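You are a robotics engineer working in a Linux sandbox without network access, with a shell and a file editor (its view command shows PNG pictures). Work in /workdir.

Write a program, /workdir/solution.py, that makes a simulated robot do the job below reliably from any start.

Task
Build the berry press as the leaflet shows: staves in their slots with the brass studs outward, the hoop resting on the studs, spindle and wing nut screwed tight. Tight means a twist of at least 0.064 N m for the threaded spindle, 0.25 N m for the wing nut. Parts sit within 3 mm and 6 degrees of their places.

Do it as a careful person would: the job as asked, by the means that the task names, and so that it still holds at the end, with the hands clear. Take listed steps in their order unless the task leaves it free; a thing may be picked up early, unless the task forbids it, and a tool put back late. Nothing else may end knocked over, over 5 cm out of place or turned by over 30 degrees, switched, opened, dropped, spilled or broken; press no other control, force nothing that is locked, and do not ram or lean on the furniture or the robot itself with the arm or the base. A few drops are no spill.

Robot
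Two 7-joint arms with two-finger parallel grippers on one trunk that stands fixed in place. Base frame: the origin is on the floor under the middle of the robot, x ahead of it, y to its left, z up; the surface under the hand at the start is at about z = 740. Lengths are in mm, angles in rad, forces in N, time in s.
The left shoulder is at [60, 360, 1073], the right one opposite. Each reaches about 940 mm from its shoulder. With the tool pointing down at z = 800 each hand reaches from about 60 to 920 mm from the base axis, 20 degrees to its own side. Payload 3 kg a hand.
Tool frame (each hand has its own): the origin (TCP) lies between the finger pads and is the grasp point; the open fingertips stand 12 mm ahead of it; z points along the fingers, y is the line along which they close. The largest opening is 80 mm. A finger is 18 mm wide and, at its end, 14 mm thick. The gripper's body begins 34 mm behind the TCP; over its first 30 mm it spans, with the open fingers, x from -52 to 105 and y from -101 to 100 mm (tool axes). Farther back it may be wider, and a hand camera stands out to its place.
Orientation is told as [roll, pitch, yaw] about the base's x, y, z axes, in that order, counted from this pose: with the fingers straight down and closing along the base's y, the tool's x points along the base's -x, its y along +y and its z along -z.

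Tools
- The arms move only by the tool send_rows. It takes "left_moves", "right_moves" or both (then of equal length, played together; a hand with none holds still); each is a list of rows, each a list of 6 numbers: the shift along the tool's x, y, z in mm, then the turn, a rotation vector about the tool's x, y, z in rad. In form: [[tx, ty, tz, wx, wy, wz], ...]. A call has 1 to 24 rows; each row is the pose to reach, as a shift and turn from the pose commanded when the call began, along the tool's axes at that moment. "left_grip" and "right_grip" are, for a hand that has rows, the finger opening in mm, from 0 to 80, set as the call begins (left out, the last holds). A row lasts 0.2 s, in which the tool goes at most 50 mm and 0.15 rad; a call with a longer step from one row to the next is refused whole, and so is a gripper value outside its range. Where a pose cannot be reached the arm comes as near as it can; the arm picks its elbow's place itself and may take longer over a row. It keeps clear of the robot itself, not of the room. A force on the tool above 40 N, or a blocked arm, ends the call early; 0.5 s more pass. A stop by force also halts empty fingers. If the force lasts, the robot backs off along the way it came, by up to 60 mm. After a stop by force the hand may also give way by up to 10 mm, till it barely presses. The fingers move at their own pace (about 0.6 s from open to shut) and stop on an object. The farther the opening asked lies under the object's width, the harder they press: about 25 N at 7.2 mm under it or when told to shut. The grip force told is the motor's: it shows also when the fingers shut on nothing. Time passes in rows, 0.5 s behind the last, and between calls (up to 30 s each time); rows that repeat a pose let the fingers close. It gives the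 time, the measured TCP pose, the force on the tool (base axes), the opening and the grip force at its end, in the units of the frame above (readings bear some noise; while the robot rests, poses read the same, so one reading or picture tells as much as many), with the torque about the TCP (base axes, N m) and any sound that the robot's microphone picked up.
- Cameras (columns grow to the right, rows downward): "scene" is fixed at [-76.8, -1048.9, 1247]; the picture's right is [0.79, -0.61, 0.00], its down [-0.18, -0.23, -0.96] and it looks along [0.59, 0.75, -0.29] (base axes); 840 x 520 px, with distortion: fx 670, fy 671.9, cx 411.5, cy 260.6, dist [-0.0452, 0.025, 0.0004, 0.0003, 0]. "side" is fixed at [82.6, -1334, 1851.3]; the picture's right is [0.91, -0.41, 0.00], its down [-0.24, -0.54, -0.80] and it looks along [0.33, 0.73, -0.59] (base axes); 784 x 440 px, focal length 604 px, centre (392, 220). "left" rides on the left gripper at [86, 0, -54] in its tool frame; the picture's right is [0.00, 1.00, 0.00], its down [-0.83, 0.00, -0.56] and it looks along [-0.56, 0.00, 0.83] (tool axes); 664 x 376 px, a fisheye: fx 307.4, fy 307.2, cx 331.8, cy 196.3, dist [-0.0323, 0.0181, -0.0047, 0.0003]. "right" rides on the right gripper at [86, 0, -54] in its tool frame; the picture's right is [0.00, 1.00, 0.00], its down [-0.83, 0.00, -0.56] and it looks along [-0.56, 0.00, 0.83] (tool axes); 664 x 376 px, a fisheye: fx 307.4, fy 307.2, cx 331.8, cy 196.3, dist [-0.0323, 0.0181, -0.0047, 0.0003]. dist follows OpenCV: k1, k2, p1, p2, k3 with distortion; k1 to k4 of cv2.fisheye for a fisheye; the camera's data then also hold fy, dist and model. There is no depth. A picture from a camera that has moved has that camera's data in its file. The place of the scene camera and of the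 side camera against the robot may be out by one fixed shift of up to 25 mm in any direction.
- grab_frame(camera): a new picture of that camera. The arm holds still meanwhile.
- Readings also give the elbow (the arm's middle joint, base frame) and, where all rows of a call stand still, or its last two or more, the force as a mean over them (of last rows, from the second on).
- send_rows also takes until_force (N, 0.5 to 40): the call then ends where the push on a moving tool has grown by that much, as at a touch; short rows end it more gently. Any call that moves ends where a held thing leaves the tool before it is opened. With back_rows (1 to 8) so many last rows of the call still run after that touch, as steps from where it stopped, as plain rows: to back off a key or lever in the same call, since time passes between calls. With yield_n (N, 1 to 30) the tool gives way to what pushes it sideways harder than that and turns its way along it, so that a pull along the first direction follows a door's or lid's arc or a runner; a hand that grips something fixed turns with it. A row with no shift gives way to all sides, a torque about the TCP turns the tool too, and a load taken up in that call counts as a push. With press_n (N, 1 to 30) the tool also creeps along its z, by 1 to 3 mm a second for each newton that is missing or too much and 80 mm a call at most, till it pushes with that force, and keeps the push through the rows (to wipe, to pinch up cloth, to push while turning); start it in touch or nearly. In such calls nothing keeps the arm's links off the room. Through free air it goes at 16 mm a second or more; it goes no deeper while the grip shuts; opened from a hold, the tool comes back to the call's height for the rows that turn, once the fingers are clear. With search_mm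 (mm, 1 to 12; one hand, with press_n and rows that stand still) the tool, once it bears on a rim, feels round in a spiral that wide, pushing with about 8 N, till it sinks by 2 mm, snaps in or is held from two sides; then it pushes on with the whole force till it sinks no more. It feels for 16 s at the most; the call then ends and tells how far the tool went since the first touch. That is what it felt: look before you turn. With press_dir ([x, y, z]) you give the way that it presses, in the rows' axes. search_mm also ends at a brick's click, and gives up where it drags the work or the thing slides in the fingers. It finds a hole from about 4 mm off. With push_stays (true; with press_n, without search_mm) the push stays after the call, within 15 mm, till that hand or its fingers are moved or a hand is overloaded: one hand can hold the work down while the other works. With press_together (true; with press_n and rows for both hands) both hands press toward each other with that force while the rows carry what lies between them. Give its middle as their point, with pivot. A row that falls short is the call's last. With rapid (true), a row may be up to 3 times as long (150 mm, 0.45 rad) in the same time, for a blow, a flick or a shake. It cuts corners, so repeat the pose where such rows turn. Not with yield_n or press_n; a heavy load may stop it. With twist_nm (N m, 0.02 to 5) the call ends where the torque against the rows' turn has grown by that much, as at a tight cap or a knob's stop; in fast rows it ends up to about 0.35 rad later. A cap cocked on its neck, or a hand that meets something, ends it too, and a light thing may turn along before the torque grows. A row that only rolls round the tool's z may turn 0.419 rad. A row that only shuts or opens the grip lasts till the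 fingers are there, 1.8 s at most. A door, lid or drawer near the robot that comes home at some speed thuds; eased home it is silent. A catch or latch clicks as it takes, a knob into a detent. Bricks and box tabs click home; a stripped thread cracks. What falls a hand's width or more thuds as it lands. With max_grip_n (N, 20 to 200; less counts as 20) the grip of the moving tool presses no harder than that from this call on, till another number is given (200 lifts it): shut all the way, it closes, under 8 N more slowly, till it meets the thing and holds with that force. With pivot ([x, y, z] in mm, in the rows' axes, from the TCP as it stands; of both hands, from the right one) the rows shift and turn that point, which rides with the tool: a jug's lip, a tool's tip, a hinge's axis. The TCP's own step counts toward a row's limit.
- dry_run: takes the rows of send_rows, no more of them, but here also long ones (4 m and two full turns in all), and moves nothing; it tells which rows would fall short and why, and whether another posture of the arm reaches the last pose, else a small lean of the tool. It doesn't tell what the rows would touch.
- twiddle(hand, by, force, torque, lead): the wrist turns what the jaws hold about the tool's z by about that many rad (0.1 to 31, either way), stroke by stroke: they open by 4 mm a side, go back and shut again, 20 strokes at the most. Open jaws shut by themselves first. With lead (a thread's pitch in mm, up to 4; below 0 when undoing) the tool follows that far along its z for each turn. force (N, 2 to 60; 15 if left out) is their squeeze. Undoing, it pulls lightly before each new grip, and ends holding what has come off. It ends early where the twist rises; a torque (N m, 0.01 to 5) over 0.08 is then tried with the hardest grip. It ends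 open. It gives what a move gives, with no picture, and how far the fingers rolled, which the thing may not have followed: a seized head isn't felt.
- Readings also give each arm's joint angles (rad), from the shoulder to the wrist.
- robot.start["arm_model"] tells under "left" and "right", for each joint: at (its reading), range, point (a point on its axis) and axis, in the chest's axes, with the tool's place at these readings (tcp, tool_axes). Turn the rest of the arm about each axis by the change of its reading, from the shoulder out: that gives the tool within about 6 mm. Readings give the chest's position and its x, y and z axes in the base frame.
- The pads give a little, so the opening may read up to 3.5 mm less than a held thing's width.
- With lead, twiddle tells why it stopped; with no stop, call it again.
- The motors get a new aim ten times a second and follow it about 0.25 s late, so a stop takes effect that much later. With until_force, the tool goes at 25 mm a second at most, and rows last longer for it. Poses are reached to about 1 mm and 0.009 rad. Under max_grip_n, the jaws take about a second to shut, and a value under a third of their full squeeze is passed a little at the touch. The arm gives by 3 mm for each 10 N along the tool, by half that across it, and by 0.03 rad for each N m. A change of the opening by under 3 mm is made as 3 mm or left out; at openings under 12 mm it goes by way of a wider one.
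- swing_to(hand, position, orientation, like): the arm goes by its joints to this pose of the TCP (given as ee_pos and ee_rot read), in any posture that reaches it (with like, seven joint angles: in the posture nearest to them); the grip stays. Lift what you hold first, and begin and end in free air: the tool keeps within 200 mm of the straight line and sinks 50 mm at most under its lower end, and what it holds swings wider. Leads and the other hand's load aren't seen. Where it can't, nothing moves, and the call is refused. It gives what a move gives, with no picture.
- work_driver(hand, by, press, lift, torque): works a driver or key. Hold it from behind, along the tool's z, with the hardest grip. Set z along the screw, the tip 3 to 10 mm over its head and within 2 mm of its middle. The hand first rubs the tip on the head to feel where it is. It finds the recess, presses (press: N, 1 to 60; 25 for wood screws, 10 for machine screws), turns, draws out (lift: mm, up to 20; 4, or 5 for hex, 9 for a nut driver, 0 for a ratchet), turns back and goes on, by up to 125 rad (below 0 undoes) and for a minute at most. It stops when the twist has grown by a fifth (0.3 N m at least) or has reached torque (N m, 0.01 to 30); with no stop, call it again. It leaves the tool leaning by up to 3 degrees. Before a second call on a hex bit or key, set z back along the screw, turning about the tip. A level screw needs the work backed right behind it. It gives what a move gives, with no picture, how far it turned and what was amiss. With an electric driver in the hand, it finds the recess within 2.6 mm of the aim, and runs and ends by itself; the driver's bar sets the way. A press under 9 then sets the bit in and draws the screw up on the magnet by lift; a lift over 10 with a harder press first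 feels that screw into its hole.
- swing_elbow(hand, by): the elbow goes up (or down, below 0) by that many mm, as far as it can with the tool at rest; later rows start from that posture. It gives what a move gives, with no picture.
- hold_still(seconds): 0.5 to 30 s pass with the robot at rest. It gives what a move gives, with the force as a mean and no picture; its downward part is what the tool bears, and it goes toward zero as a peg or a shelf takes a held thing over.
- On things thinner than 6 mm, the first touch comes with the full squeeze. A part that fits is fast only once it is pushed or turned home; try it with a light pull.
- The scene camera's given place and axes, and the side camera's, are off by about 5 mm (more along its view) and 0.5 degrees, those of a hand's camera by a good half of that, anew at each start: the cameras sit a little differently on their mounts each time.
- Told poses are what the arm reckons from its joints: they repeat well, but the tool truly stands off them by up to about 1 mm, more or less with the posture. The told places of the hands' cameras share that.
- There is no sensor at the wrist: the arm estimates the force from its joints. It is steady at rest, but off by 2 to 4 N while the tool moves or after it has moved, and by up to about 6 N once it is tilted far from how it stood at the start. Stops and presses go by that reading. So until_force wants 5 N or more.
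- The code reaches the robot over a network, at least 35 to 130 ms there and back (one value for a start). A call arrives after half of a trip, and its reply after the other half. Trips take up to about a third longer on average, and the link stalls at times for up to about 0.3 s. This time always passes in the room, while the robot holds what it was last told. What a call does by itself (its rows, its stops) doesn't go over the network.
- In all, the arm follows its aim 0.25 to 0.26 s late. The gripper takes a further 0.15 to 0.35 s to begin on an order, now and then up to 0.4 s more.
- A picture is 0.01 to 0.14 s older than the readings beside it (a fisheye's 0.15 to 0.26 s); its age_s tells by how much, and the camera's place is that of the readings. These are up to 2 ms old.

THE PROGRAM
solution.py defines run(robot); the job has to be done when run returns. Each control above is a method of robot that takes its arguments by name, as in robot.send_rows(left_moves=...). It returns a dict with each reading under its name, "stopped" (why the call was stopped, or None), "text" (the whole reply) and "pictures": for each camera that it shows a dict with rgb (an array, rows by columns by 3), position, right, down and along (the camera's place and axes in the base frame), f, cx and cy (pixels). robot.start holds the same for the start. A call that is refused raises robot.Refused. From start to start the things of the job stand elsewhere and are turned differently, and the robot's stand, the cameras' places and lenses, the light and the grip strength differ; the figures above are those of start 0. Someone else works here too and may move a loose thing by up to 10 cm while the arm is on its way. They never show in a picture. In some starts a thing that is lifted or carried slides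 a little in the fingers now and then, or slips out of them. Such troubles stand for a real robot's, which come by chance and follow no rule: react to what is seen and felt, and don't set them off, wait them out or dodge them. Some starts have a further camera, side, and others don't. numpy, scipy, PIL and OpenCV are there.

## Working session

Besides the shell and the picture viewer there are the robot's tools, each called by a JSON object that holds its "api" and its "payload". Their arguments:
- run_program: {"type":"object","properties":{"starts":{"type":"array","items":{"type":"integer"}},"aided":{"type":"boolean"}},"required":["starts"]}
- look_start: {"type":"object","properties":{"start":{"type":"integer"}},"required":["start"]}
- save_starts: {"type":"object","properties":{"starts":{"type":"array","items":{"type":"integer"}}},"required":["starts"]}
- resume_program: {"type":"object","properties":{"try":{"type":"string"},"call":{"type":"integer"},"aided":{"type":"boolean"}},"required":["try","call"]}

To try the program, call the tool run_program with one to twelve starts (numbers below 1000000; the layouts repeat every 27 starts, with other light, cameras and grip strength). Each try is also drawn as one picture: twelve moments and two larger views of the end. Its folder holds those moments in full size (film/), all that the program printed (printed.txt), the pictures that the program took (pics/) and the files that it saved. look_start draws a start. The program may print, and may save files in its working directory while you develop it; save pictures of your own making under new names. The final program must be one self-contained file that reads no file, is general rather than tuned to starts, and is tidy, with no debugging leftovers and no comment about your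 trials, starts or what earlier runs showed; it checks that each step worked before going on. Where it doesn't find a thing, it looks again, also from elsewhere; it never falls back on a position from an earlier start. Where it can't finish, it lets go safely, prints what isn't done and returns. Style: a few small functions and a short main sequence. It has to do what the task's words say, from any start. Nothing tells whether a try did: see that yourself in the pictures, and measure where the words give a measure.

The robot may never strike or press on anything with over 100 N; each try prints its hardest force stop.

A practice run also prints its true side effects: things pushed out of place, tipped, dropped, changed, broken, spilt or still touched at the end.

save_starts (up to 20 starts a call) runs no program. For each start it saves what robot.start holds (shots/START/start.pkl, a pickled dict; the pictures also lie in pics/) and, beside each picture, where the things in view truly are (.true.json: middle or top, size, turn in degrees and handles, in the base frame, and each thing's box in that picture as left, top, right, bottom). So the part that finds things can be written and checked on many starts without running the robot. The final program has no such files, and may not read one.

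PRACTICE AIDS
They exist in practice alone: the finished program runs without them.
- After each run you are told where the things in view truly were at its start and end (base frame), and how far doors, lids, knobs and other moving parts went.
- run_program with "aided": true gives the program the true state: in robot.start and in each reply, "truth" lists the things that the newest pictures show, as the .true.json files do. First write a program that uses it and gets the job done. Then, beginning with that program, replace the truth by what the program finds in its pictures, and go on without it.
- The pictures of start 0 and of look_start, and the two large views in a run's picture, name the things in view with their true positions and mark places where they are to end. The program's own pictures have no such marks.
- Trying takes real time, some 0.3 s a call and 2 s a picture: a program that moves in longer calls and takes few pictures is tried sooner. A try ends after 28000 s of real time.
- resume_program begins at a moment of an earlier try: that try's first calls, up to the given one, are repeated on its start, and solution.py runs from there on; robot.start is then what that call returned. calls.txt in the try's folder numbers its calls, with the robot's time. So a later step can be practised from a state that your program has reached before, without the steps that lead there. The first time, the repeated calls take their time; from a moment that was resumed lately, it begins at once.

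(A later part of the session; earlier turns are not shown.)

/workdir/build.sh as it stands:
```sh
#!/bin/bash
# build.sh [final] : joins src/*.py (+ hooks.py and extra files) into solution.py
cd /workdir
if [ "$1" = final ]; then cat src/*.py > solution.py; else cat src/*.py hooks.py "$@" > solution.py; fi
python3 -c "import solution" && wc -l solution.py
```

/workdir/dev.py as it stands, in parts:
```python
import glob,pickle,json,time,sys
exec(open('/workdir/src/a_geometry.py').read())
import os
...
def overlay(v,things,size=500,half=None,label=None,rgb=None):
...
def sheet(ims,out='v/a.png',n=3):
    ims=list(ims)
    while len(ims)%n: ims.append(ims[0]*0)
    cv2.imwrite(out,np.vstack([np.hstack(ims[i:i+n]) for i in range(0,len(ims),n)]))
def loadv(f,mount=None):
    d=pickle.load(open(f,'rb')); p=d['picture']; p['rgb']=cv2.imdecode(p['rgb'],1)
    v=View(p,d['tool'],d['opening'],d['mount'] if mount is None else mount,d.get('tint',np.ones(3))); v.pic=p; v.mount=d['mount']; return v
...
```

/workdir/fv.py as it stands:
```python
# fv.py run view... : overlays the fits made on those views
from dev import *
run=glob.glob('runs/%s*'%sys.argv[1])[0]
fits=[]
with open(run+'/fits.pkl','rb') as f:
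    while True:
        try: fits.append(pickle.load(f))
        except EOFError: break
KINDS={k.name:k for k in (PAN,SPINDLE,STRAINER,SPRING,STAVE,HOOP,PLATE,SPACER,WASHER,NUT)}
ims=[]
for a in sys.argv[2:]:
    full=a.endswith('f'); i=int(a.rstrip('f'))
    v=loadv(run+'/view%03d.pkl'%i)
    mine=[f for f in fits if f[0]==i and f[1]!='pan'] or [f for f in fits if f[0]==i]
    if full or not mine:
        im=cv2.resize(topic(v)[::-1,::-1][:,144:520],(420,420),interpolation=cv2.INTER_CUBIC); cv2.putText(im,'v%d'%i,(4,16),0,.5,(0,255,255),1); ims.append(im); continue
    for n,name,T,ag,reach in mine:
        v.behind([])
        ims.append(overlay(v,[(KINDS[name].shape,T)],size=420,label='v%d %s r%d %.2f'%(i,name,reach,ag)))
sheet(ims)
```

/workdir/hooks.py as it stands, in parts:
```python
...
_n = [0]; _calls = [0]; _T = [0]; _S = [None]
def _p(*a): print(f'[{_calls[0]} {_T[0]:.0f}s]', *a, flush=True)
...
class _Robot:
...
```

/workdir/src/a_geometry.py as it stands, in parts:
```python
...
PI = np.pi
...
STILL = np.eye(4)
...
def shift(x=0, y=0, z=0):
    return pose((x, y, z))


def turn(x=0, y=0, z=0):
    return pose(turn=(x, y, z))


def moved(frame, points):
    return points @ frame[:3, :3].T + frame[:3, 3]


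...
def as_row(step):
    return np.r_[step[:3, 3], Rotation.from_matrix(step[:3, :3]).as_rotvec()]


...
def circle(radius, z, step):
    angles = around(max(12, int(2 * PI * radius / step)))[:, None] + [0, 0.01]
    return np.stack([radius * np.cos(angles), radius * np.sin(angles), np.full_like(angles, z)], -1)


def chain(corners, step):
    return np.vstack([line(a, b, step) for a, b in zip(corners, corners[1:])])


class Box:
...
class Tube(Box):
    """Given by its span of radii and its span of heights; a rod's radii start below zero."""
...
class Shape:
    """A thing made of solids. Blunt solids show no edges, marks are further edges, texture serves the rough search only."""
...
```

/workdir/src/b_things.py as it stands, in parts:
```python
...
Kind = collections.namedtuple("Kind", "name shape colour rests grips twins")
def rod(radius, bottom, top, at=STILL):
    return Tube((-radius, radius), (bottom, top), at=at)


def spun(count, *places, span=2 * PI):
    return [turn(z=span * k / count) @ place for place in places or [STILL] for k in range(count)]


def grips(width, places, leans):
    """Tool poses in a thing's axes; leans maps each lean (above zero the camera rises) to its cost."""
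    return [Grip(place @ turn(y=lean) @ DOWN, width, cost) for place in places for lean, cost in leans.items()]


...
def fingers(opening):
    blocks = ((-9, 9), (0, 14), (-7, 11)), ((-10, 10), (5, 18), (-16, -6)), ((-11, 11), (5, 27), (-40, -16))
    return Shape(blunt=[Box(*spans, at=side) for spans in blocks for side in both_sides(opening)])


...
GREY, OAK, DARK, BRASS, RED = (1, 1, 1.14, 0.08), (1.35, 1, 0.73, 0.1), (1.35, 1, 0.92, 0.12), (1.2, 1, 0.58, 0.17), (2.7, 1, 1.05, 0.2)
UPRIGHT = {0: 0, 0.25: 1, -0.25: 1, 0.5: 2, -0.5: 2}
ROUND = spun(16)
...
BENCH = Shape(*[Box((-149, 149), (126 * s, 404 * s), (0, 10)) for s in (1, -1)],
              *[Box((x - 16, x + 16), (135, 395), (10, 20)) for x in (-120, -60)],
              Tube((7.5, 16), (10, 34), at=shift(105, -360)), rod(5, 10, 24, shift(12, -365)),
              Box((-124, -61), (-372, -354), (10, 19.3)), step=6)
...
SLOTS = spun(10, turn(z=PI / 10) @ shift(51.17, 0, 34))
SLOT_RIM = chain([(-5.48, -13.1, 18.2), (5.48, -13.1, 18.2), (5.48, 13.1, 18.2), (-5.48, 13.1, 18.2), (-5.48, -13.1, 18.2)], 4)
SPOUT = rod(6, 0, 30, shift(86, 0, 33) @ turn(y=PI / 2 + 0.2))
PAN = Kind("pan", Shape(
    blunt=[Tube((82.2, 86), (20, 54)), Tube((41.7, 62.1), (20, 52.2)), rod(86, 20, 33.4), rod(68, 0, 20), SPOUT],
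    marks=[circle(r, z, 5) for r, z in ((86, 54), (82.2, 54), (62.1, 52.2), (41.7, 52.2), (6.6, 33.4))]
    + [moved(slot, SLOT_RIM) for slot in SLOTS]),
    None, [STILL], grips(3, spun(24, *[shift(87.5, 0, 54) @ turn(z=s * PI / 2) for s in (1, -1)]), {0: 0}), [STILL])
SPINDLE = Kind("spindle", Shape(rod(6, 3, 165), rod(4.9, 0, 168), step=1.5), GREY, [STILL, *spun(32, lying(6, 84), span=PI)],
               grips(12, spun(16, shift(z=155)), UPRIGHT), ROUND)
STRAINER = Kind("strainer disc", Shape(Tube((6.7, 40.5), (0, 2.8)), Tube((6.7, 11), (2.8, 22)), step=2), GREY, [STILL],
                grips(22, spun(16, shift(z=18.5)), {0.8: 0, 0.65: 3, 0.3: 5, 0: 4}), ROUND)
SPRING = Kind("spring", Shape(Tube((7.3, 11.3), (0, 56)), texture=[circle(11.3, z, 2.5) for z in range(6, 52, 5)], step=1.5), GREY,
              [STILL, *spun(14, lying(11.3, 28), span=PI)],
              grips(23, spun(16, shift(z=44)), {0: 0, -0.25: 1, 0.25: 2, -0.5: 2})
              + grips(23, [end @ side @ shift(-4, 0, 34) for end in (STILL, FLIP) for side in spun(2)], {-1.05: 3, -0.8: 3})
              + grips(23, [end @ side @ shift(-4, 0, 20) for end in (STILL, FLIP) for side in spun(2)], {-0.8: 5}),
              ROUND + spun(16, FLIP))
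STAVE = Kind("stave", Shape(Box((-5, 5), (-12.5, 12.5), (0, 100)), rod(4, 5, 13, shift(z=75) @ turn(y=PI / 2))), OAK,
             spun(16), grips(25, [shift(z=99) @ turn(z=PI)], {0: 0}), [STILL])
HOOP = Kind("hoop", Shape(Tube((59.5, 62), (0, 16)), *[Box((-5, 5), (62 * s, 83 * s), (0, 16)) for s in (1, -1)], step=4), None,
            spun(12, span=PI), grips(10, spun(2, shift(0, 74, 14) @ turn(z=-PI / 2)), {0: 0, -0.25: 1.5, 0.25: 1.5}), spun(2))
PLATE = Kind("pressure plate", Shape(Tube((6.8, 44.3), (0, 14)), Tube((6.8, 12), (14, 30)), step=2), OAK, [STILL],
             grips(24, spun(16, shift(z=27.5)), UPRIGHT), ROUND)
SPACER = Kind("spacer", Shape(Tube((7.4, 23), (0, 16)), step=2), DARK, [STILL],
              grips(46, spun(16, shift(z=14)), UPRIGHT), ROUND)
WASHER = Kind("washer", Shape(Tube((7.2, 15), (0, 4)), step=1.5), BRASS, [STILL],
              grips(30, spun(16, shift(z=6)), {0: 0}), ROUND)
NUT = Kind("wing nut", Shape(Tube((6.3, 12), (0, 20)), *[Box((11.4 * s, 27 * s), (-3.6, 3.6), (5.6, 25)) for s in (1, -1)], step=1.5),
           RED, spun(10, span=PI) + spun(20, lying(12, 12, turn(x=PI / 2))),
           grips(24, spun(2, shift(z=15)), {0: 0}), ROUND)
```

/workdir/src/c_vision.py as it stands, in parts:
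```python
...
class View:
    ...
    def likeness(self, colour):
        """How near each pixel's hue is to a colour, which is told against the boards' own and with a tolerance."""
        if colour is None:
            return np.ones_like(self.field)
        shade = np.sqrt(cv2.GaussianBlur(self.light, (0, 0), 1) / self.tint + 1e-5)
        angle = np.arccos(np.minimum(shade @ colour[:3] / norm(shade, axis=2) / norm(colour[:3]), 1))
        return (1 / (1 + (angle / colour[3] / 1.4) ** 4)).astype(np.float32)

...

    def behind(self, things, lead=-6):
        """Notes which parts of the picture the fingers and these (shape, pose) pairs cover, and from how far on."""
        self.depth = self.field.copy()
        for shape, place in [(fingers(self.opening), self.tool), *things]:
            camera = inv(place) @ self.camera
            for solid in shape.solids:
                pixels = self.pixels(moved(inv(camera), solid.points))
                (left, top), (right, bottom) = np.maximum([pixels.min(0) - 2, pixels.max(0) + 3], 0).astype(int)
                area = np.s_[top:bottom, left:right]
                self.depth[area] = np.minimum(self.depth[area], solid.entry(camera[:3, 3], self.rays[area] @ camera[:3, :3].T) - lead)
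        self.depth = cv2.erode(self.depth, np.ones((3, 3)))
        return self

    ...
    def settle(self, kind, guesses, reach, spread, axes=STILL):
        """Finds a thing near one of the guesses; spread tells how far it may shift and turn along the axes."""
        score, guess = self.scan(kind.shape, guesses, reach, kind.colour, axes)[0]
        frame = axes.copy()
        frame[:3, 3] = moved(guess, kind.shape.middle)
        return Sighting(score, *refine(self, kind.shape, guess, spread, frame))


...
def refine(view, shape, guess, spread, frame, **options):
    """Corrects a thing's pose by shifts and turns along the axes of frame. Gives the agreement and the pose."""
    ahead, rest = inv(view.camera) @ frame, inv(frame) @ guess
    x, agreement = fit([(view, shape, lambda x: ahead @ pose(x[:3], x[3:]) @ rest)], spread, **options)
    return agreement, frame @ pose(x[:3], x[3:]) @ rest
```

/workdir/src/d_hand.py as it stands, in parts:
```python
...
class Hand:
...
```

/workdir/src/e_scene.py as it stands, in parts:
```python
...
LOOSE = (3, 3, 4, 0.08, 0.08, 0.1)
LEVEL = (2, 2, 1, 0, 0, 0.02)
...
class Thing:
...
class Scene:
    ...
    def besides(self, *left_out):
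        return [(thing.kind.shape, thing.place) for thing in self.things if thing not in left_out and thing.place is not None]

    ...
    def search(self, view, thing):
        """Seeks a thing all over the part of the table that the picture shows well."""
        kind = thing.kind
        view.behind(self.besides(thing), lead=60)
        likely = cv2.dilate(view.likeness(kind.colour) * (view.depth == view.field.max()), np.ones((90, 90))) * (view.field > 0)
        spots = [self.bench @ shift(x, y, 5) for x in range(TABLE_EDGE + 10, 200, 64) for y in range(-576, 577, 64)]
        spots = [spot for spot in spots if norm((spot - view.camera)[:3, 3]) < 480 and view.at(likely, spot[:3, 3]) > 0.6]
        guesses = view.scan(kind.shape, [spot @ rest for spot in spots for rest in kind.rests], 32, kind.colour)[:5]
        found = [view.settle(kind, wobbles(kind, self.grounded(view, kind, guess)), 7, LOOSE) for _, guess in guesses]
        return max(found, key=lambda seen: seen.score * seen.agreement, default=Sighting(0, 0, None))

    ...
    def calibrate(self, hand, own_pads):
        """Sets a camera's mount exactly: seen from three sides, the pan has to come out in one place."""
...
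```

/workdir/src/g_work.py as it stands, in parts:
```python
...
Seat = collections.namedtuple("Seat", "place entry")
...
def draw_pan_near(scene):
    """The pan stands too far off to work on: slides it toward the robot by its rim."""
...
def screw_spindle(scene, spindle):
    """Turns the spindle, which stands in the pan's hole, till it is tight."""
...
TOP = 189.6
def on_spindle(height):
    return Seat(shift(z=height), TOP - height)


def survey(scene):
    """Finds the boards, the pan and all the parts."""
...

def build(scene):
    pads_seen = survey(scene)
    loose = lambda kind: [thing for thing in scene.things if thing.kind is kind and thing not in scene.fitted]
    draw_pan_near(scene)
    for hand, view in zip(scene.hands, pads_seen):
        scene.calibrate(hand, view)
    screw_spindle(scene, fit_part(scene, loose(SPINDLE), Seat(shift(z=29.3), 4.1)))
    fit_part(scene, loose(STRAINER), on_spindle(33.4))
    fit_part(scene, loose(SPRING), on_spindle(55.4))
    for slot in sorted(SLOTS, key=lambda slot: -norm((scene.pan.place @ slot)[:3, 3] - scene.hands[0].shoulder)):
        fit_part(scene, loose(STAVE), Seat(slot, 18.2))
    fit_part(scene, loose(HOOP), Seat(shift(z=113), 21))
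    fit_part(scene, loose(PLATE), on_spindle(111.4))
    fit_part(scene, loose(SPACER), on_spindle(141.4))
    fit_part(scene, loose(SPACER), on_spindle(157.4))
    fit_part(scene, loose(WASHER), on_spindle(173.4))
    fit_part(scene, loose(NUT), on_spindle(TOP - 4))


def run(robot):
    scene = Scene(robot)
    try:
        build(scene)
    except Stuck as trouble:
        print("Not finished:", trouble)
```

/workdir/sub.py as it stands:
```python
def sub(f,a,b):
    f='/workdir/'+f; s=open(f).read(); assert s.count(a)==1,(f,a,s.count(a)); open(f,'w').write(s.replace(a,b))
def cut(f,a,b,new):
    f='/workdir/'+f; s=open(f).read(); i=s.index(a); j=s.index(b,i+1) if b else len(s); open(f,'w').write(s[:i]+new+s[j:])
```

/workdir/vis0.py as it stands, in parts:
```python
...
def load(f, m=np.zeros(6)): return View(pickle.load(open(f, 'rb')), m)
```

View /workdir/v/a.png

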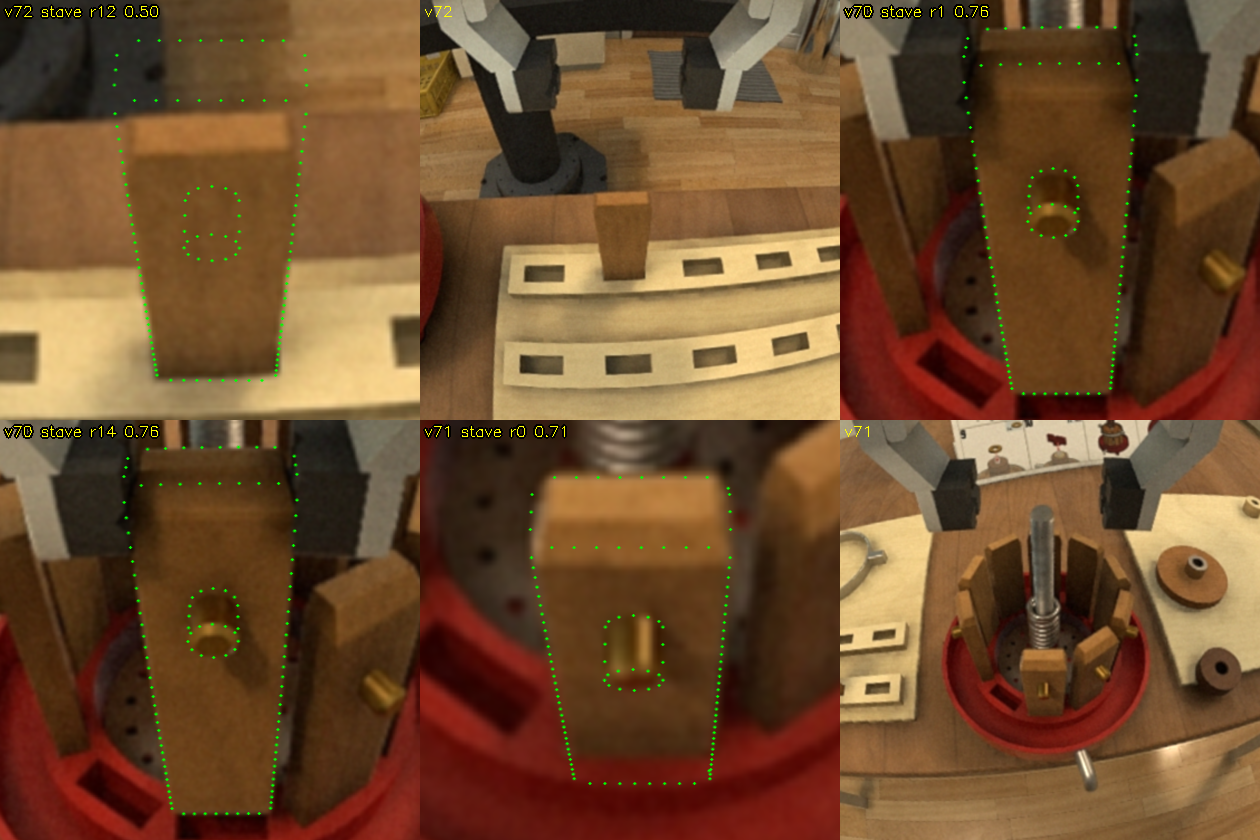

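```bash
cd /workdir && python3 - <<'E'
from sub import *
sub('src/a_geometry.py','''def chain(''','''def rectangle(left, right, half, z, step):
    return chain([(left, -half, z), (right, -half, z), (right, half, z), (left, half, z), (left, -half, z)], step)


def chain(''')
cut('src/b_things.py',"SLOT_RIM =","SPOUT =","")
sub('src/b_things.py',"moved(slot, SLOT_RIM)","moved(slot, rectangle(-5.48, 5.48, 13.1, 18.2, 4))")
cut('src/b_things.py',"STAVE = Kind","HOOP = Kind",'''STAVE = Kind("stave", Shape(Box((-5, 5), (-12.5, 12.5), (0, 94)), rod(4, 5, 13, shift(z=75) @ turn(y=PI / 2)),
                            blunt=[Box((-5, 1.5), (-10.5, 10.5), (94, 100))], marks=[rectangle(-5, 1.5, 10.5, 100, 1.5)]), OAK,
             spun(16), grips(25, [shift(z=96) @ turn(z=PI)], {-0.27: 0, 0: 4}), [STILL])
''')
sub('src/b_things.py',"grips(24, spun(2, shift(z=15)), {0: 0}), ROUND)","grips(54, spun(2, shift(z=18) @ turn(z=PI / 2)), UPRIGHT), ROUND)")
sub('src/c_vision.py','''def behind(self, things, lead=-6):
        """Notes which parts of the picture the fingers and these (shape, pose) pairs cover, and from how far on."""
        self.depth = self.field.copy()
        for shape, place in [(fingers(self.opening), self.tool), *things]:
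''','''def behind(self, things, masks=()):
        """Notes how far one sees past the fingers and these (shape, pose) pairs; masks also hide what lies just before them."""
        self.depth = self.field.copy()
        for lead, (shape, place) in [*itertools.product([-6], [(fingers(self.opening), self.tool), *things]), *itertools.product([60], masks)]:
''')
sub('src/e_scene.py',"view.behind(self.besides(thing), lead=60)\n        likely = cv2.dilate(view.likeness(kind.colour) * (view.depth == view.field.max()), np.ones((90, 90))) * (view.field > 0)",
"view.behind([], self.besides(thing))\n        likely = cv2.dilate(view.likeness(kind.colour) * (view.depth == view.field.max()), np.ones((90, 90))) * (view.field > 0)\n        view.behind([(BENCH, self.bench)], self.besides(thing))")
cut('src/g_work.py',"def build(scene):","def run(robot)",'''def prepare(scene):
    pads_seen = survey(scene)
    draw_pan_near(scene)
    for hand, view in zip(scene.hands, pads_seen):
        scene.calibrate(hand, view)


def steps(scene):
    """The leaflet's order."""
    slots = sorted(SLOTS, key=lambda slot: -norm((scene.pan.place @ slot)[:3, 3] - scene.hands[0].shoulder))
    return [(SPINDLE, Seat(shift(z=29.3), 4.1)), (STRAINER, on_spindle(33.4)), (SPRING, on_spindle(55.4)),
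            *[(STAVE, Seat(slot, 18.2)) for slot in slots], (HOOP, Seat(shift(z=113), 21)), (PLATE, on_spindle(111.4)),
            (SPACER, on_spindle(141.4)), (SPACER, on_spindle(157.4)), (WASHER, on_spindle(173.4)), (NUT, on_spindle(TOP - 4))]


def build(scene):
    for kind, seat in steps(scene)[len(scene.fitted):]:
        thing = fit_part(scene, [thing for thing in scene.things if thing.kind is kind and thing not in scene.fitted], seat)
        if kind is SPINDLE:
            screw_spindle(scene, thing)


''')
sub('src/g_work.py',"        build(scene)\n","        prepare(scene)\n        build(scene)\n")
open('hooks.py','a').write('''_KINDS = {k.name: k for k in (PAN, SPINDLE, STRAINER, SPRING, STAVE, HOOP, PLATE, SPACER, WASHER, NUT)}
def _save(sc):
    _pk.dump(dict(hands=[{k: v for k, v in vars(h).items() if k != 'robot'} for h in sc.hands], bench=sc.bench, t=_T[0],
                  things=[(t.kind.name, t.place) for t in sc.things], fitted=[sc.things.index(t) for t in sc.fitted]), open('state%03d.pkl' % _calls[0], 'wb'))
def _load(robot, run, call):
    d = _pk.load(open('/workdir/runs/%s/state%03d.pkl' % (run, call), 'rb')); _calls[0] = call; _n[0] = 100
    sc = Scene.__new__(Scene); _S[0] = sc; sc.hands = Hand.__new__(Hand), Hand.__new__(Hand); r = _Robot(robot)
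    for h, v in zip(sc.hands, d['hands']): vars(h).update(v, robot=r)
    sc.bench = d['bench']; sc.things = [Thing(_KINDS[n], p) for n, p in d['things']]; sc.pan = sc.things[0]; sc.fitted = [sc.things[i] for i in d['fitted']]
    return sc
_fit_part = fit_part
def fit_part(scene, things, *a, **k):
    _save(scene); _p('=== %s' % things[0].kind.name); out = _fit_part(scene, things, *a, **k); _save(scene); return out
''')
E
cat > t21.py <<'E'
from dev import *
run='runs/022_start66'
KINDS={k.name:k for k in (PAN,SPINDLE,STRAINER,SPRING,STAVE,HOOP,PLATE,SPACER,WASHER,NUT)}
def st(i):
    d=pickle.load(open(run+'/view%03d.pkl'%i,'rb')); return loadv(run+'/view%03d.pkl'%i),d
ims=[]
for i,xy in ((29,(619,418)),(33,(679,418)),(46,(679,314)),(62,(619,262)),(68,(619,210))):
    v,d=st(i); th=[(KINDS[n].shape,p) for n,p,f in d['things'] if p is not None]
    me=min(th,key=lambda t:norm(t[1][:2,3]-xy)); v.behind([t for t in th if t is not me]+[(BENCH,d['bench'])])
    s=v.settle(STAVE,[me[1]],12,LEVEL); print(i,'%.2f %.2f'%s[:2],s.place[:3,3]); ims.append(overlay(v,[(STAVE.shape,s.place)],size=420))
v,d=st(70); th=[p for n,p,f in d['things'] if n=='stave' and not f]; P=min(th,key=lambda p:norm(p[:2,3]-v.tool[:2,3])); P=P.copy(); P[:3,3]=(573.8,56.7,807.8)
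s=v.behind([]).settle(STAVE,[P],2,LOOSE); print('%.2f %.2f'%s[:2],s.place[:3,3]); ims.append(overlay(v,[(STAVE.shape,s.place)],size=420))
sheet(ims)
E
python3 t21.py
```

```text
29 0.61 0.70 [618.014 419.382 751.231]
33 0.63 0.70 [678.18  419.134 751.385]
46 0.55 0.70 [678.055 315.113 751.621]
62 0.56 0.67 [618.096 262.687 751.395]
68 0.61 0.72 [618.142 210.762 751.47 ]
0.52 0.69 [573.844  56.806 807.635]
```

```bash
cd /workdir && ./build.sh
```

```text
1042 solution.py
```

{"api": "run_program", "payload": {"starts": [66]}}

```text
start 66: the program ran to its end; ended at 385 s after 183 calls; force stops 0; side effects: bp spring is still touched; picture: runs/023_start66/film.png
truly, at the start (base frame, mm): berry press pan middle [795.0, 39.0, 767.0], turned -85.0 degrees; oak stave middle [614.0, 419.0, 800.0], turned -90.0 degrees; oak stave middle [614.0, 367.0, 800.0], turned -90.0 degrees; oak stave middle [614.0, 315.0, 800.0], turned -90.0 degrees; oak stave middle [614.0, 263.0, 800.0], turned -90.0 degrees; oak stave middle [614.0, 211.0, 800.0], turned -90.0 degrees; oak stave middle [674.0, 419.0, 800.0], turned -90.0 degrees; oak stave middle [674.0, 367.0, 800.0], turned -90.0 degrees; oak stave middle [674.0, 315.0, 800.0], turned -90.0 degrees; oak stave middle [674.0, 263.0, 800.0], turned -90.0 degrees; oak stave middle [674.0, 211.0, 800.0], turned -90.0 degrees; steel hoop middle [800.0, 315.0, 758.0], turned -90.0 degrees; strainer disc middle [835.0, -130.0, 761.0], turned -90.0 degrees; return spring middle [750.0, -315.0, 778.0], turned -90.0 degrees; pressure plate middle [715.0, -132.0, 765.0], turned -90.0 degrees; dark spacer middle [798.0, -376.0, 753.0], turned 103.0 degrees
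truly, at the end (base frame, mm): berry press pan middle [608.0, 48.0, 767.0], turned -80.0 degrees; oak stave middle [614.0, 419.0, 800.0], turned -90.0 degrees; oak stave middle [614.0, 367.0, 800.0], turned -90.0 degrees; oak stave middle [614.0, 315.0, 800.0], turned -90.0 degrees; oak stave middle [614.0, 263.0, 800.0], turned -90.0 degrees; oak stave middle [614.0, 211.0, 800.0], turned -90.0 degrees; oak stave middle [674.0, 419.0, 800.0], turned -90.0 degrees; oak stave middle [674.0, 367.0, 800.0], turned -90.0 degrees; oak stave middle [674.0, 315.0, 800.0], turned -90.0 degrees; oak stave middle [674.0, 263.0, 800.0], turned -90.0 degrees; oak stave middle [674.0, 211.0, 800.0], turned -90.0 degrees; steel hoop middle [800.0, 315.0, 758.0], turned -90.0 degrees; strainer disc middle [624.0, 51.0, 785.0], turned -103.0 degrees; return spring middle [616.0, 26.0, 971.0], turned -93.0 degrees; pressure plate middle [715.0, -132.0, 765.0], turned -90.0 degrees; dark spacer middle [798.0, -376.0, 753.0], turned 103.0 degrees
0.4 -0.1  0. ]
[148 340s]    v28 spring r14 0.51 0.45 [623.7  51.8 945. ] d [  0.1   0.7   0.8 -14.   -0.   -0.1]
[148 340s]    v28 pan r12 0.71 0.96 [623.4  51.  740. ] d [ 0.3 -0.   0.   0.   0.   0. ]
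[149 342s]   steer miss [-0.03  0.07 -0.05] rot [ 0.1  0.1 -0.2]
[149 342s]   lowest 51.0 of 134.2
[150 344s]   ! send r F touch [618.7, 38.2, 973.5] [-1.7, -0.1, -1.2] 22.6 
[153 346s]    v29 spring r1 0.44 0.40 [624.   51.2 945.1] d [ 0.   0.4  1.  -1.5  0.  -0. ]
[153 346s]    v29 spring r14 0.50 0.41 [626.2  56.8 930.9] d [  1.    6.3 -13.2  -4.4  -1.1   0. ]
[153 346s]    v29 pan r12 0.71 0.96 [623.8  51.2 740. ] d [-0.4 -0.1  0.1  0.   0.   0. ]
[156 351s]   steer miss [-0.11  0.27 -0.25] rot [-0.2  0.2  0.2]
[156 351s]   lowest 51.8 of 134.2
[157 352s]   ! send r F touch [619.8, 36.5, 972.9] [-1.5, 1.4, -0.8] 22.6 
[160 354s]    v30 spring r1 0.46 0.48 [623.5  52.2 942.3] d [ 0.1  0.6 -2.4 -3.5 -0.1 -0. ]
[160 354s]    v30 spring r14 0.52 0.55 [622.2  47.8 943.5] d [ -0.3  -3.9  -1.2 -21.4   1.   -0.3]
[160 354s]    v30 pan r12 0.70 0.96 [623.5  50.9 739.8] d [ 0.3  0.2 -0.3  0.   0.  -0.1]
[164 359s]    v31 spring r1 0.41 0.55 [623.5  51.6 944.2] d [ 0.2  0.7 -0.1 -0.7 -0.4 -0. ]
[164 359s]    v31 spring r14 0.48 0.53 [624.2  54.2 944. ] d [ 0.3  3.3 -0.3  6.2 -1.4  0.1]
[164 359s]    v31 pan r12 0.52 0.97 [623.2  51.1 739.8] d [ 0.3 -0.3  0.   0.   0.  -0. ]
[170 368s]   steer miss [-0.47 -0.3  -0.24] rot [ 0.  -0.1 -0.1]
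[170 368s]   lowest 0.0 of 134.2
[171 371s]   ! send r F touch [615.8, 22.6, 965.9] [-0.5, -0.3, 1.9] 22.6 
[174 373s]    v32 spring r1 0.43 0.62 [622.6  51.7 944.1] d [-0.1 -0.  -0.1 -2.7  0.3 -0. ]
[174 373s]    v32 spring r14 0.46 0.50 [623.4  54.4 943.8] d [ 0.2  2.8 -0.4  5.8 -1.4  0. ]
[174 373s]    v32 pan r12 0.51 0.96 [623.5  50.8 739.6] d [-0.3  0.4 -0.2  0.   0.   0.1]
[176 376s]   steer miss [ 0.16 -0.06  0.31] rot [ 0.  -0.2  0.1]
[176 376s]   lowest 0.0 of 134.2
[177 378s]   ! send r F touch [614.9, 20.4, 964.1] [-1.3, -2.2, 1.0] 22.6 
[180 380s]    v33 spring r1 0.41 0.55 [623.1  52.4 943.8] d [-0.1  1.3 -0.4 -1.   0.4 -0. ]
[180 380s]    v33 spring r14 0.48 0.44 [624.5  57.1 945. ] d [ 0.2  6.2  0.8 24.1 -0.9  0.4]
[180 380s]    v33 pan r12 0.49 0.96 [623.1  50.7 739.7] d [ 0.3 -0.   0.1  0.   0.  -0. ]
[181 382s]   steer miss [ 0.07 -0.23 -0.22] rot [ 0.2  0.1 -0.1]
[181 382s]   lowest 0.0 of 134.2
[182 384s]   ! send r F touch [613.8, 18.2, 962.1] [-1.8, -2.0, -1.4] 22.6 
Not finished: the spring does not go on
```

```bash
cd /workdir && python3 fv.py 023 26 27 28 33 33f && cut -c1-150 runs/023_start66/printed.txt | grep -E "spring" | head -8
```

```text
[23 39s]   search v6 spring 0.57 0.78 [ 751.6 -317.8  749.3   -1.1   -1.5    0.1]
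[133 319s] === spring
[133 319s] plan spring right cost 0.2 at [ 752. -318.  749.] lean 0.03>0.00 wound 0.7>-0.1
[137 325s]    v26 spring r12 0.68 0.60 [ 750.5 -308.   749.2] d [-1.1  9.8  0.2 10.   1.  -6.1]
[144 336s]    v27 spring r1 0.39 0.34 [622.4  49.3 946.8] d [-1.1 -1.5  1.   0.4  1.1  0. ]
[144 336s]    v27 spring r14 0.53 0.45 [624.5  55.5 943.1] d [-0.3  4.9 -2.7 -7.4  0.5 -0. ]
[148 340s]    v28 spring r1 0.43 0.42 [624.1  53.1 941.7] d [ 0.2  2.2 -2.4 -0.4 -0.1  0. ]
[148 340s]    v28 spring r14 0.51 0.45 [623.7  51.8 945. ] d [  0.1   0.7   0.8 -14.   -0.   -0.1]
```

View /workdir/v/a.png

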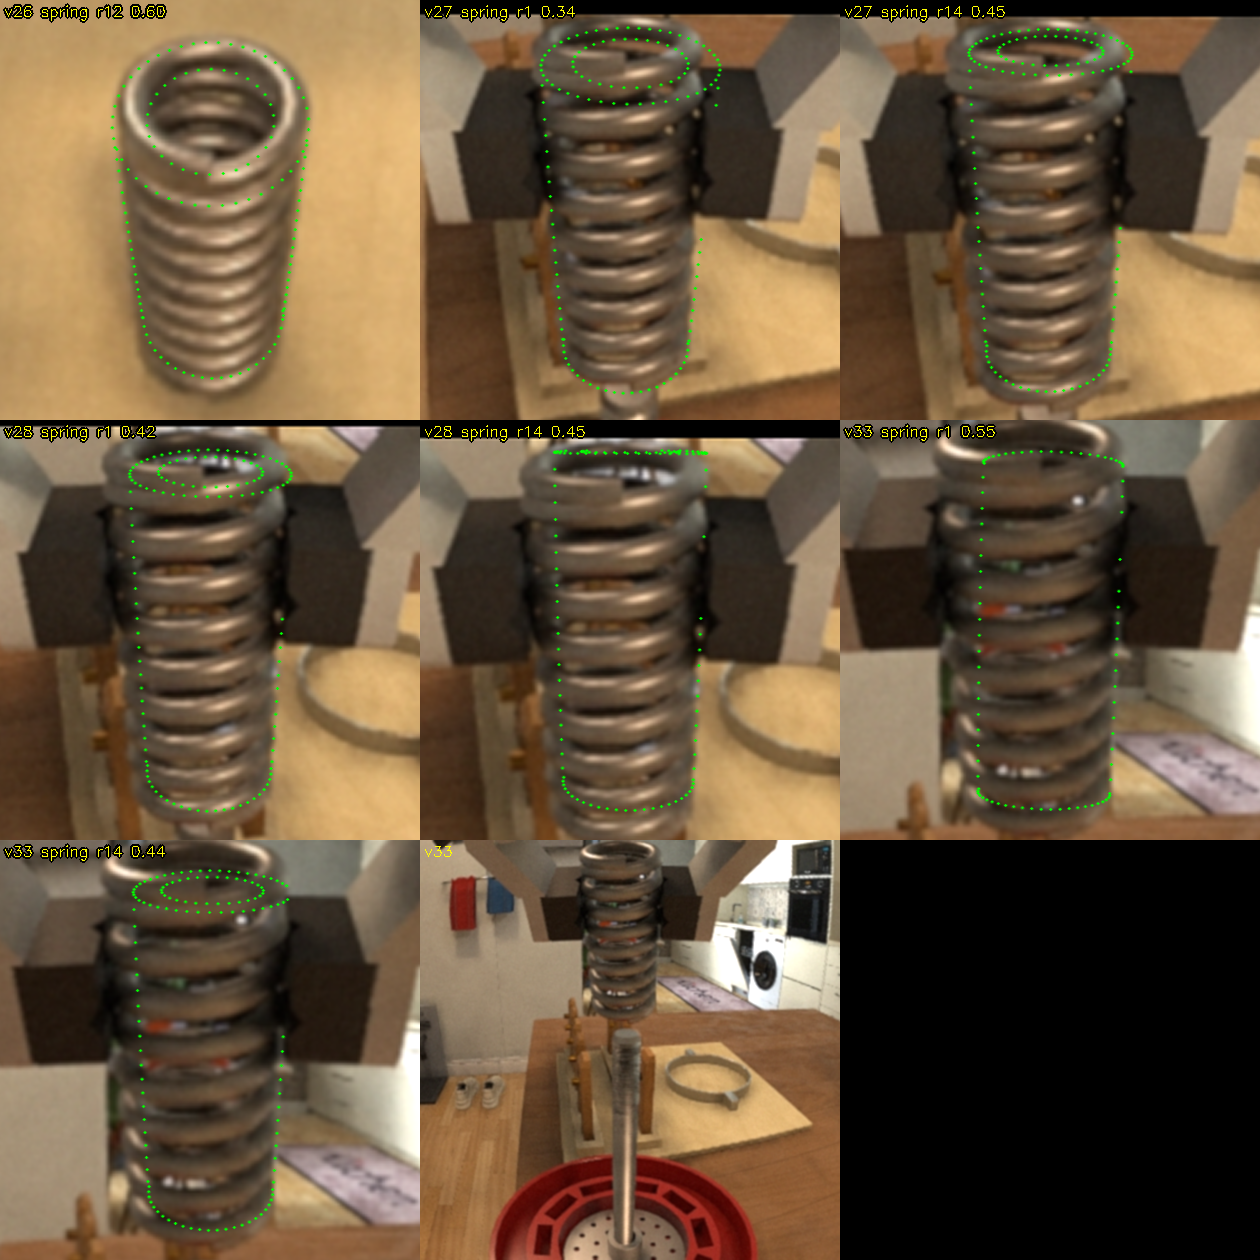

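```bash
cd /workdir && cat >> dev.py <<'E'
KINDS={k.name:k for k in (PAN,SPINDLE,STRAINER,SPRING,STAVE,HOOP,PLATE,SPACER,WASHER,NUT)}
def st(run,i):
    f=glob.glob('/workdir/runs/%s*/view%03d.pkl'%(run,i))[0]
    return loadv(f),pickle.load(open(f,'rb'))
def rw(T): return np.round(as_row(T)*[1,1,1,57.3,57.3,57.3],1)
E
cat > t22.py <<'E'
from dev import *
from scipy.optimize import least_squares
# helix model test
class Coil(Tube):
    def edges(self, eye, step):
        a = np.arange(0, 2*PI*TURNS, step/9.3)[:, None] + [0, .01]
        wire = np.stack([RC*np.cos(a), RC*np.sin(a), 2+52*a/(2*PI*TURNS)], -1)
        out=[]
        for k,w in enumerate((wire, circle(RC,2,step), circle(RC,54,step))):
            sight=w[:,0]-eye; side=np.cross(w[:,1]-w[:,0], sight); side*=RW/norm(side,axis=1,keepdims=True)
            front=(w[:,0,:2]*sight[:,:2]).sum(1)<0
            for s in (1,-1):
                out.append((w+s*side[:,None])[front|(k>0)])
        return np.vstack(out)
    def entry(self,eye,rays): return Tube((8.6,10),(3,53)).entry(eye,rays)
RC,RW,TURNS=9.3,2,8
ims=[]
for run,i,T0 in (('023',26,shift(750.3,-316.2,750)),('022',26,shift(750.3,-316.2,750))):
    v,d=st(run,i); v.behind([])
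    for TURNS in (7,7.5,8,8.5,9):
        K=SPRING._replace(shape=Shape(Coil((7.3,11.3),(0,56)),step=2))
        r=[refine(v,K.shape,T0@t,(1,1,.5,0,0,.3),T0,windows=(2.5,1.5,1.5)) for t in spun(12)]; ag,T=max(r,key=lambda x:x[0]); print(run,TURNS,round(ag,2),rw(T),np.round([x[0] for x in r],2))
        if TURNS in(7,8,9): ims.append(overlay(v,[(K.shape,T)],size=420,label=str(TURNS)))
sheet(ims)
E
python3 t22.py
```

```text
023 7 0.55 [ 749.8 -316.   750.     0.     0.   177.5] [0.5  0.5  0.5  0.5  0.5  0.55 0.55 0.49 0.51 0.52 0.5  0.49]
023 7.5 0.52 [ 749.9 -316.   750.     0.     0.    34.3] [0.5  0.52 0.52 0.51 0.51 0.49 0.48 0.47 0.48 0.5  0.49 0.5 ]
023 8 0.54 [ 749.8 -315.9  749.8   -0.    -0.  -176.9] [0.5  0.49 0.49 0.49 0.51 0.52 0.54 0.52 0.51 0.49 0.49 0.5 ]
023 8.5 0.6 [ 749.9 -315.7  749.7    0.     0.    25.7] [0.57 0.6  0.52 0.53 0.56 0.56 0.54 0.51 0.46 0.5  0.51 0.57]
023 9 0.57 [ 749.9 -316.2  750.2   -0.    -0.  -107.7] [0.53 0.5  0.52 0.53 0.52 0.5  0.53 0.53 0.54 0.57 0.5  0.53]
022 7 0.56 [ 750.1 -316.1  750.1   -0.    -0.  -172.8] [0.53 0.51 0.54 0.54 0.49 0.55 0.56 0.55 0.54 0.53 0.52 0.54]
022 7.5 0.55 [ 750.1 -315.8  749.8    0.     0.   -84.3] [0.54 0.53 0.53 0.53 0.53 0.51 0.52 0.51 0.55 0.55 0.52 0.53]
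022 8 0.56 [ 750.1 -316.2  750.1    0.     0.   142.3] [0.53 0.51 0.52 0.53 0.56 0.56 0.56 0.55 0.53 0.52 0.51 0.52]
022 8.5 0.59 [ 750.1 -315.7  749.7    0.     0.    33.5] [0.57 0.59 0.55 0.57 0.56 0.56 0.54 0.51 0.5  0.5  0.52 0.56]
022 9 0.58 [ 750.1 -316.   750.    -0.    -0.   -91.3] [0.55 0.5  0.5  0.54 0.54 0.53 0.5  0.54 0.56 0.58 0.55 0.55]
```

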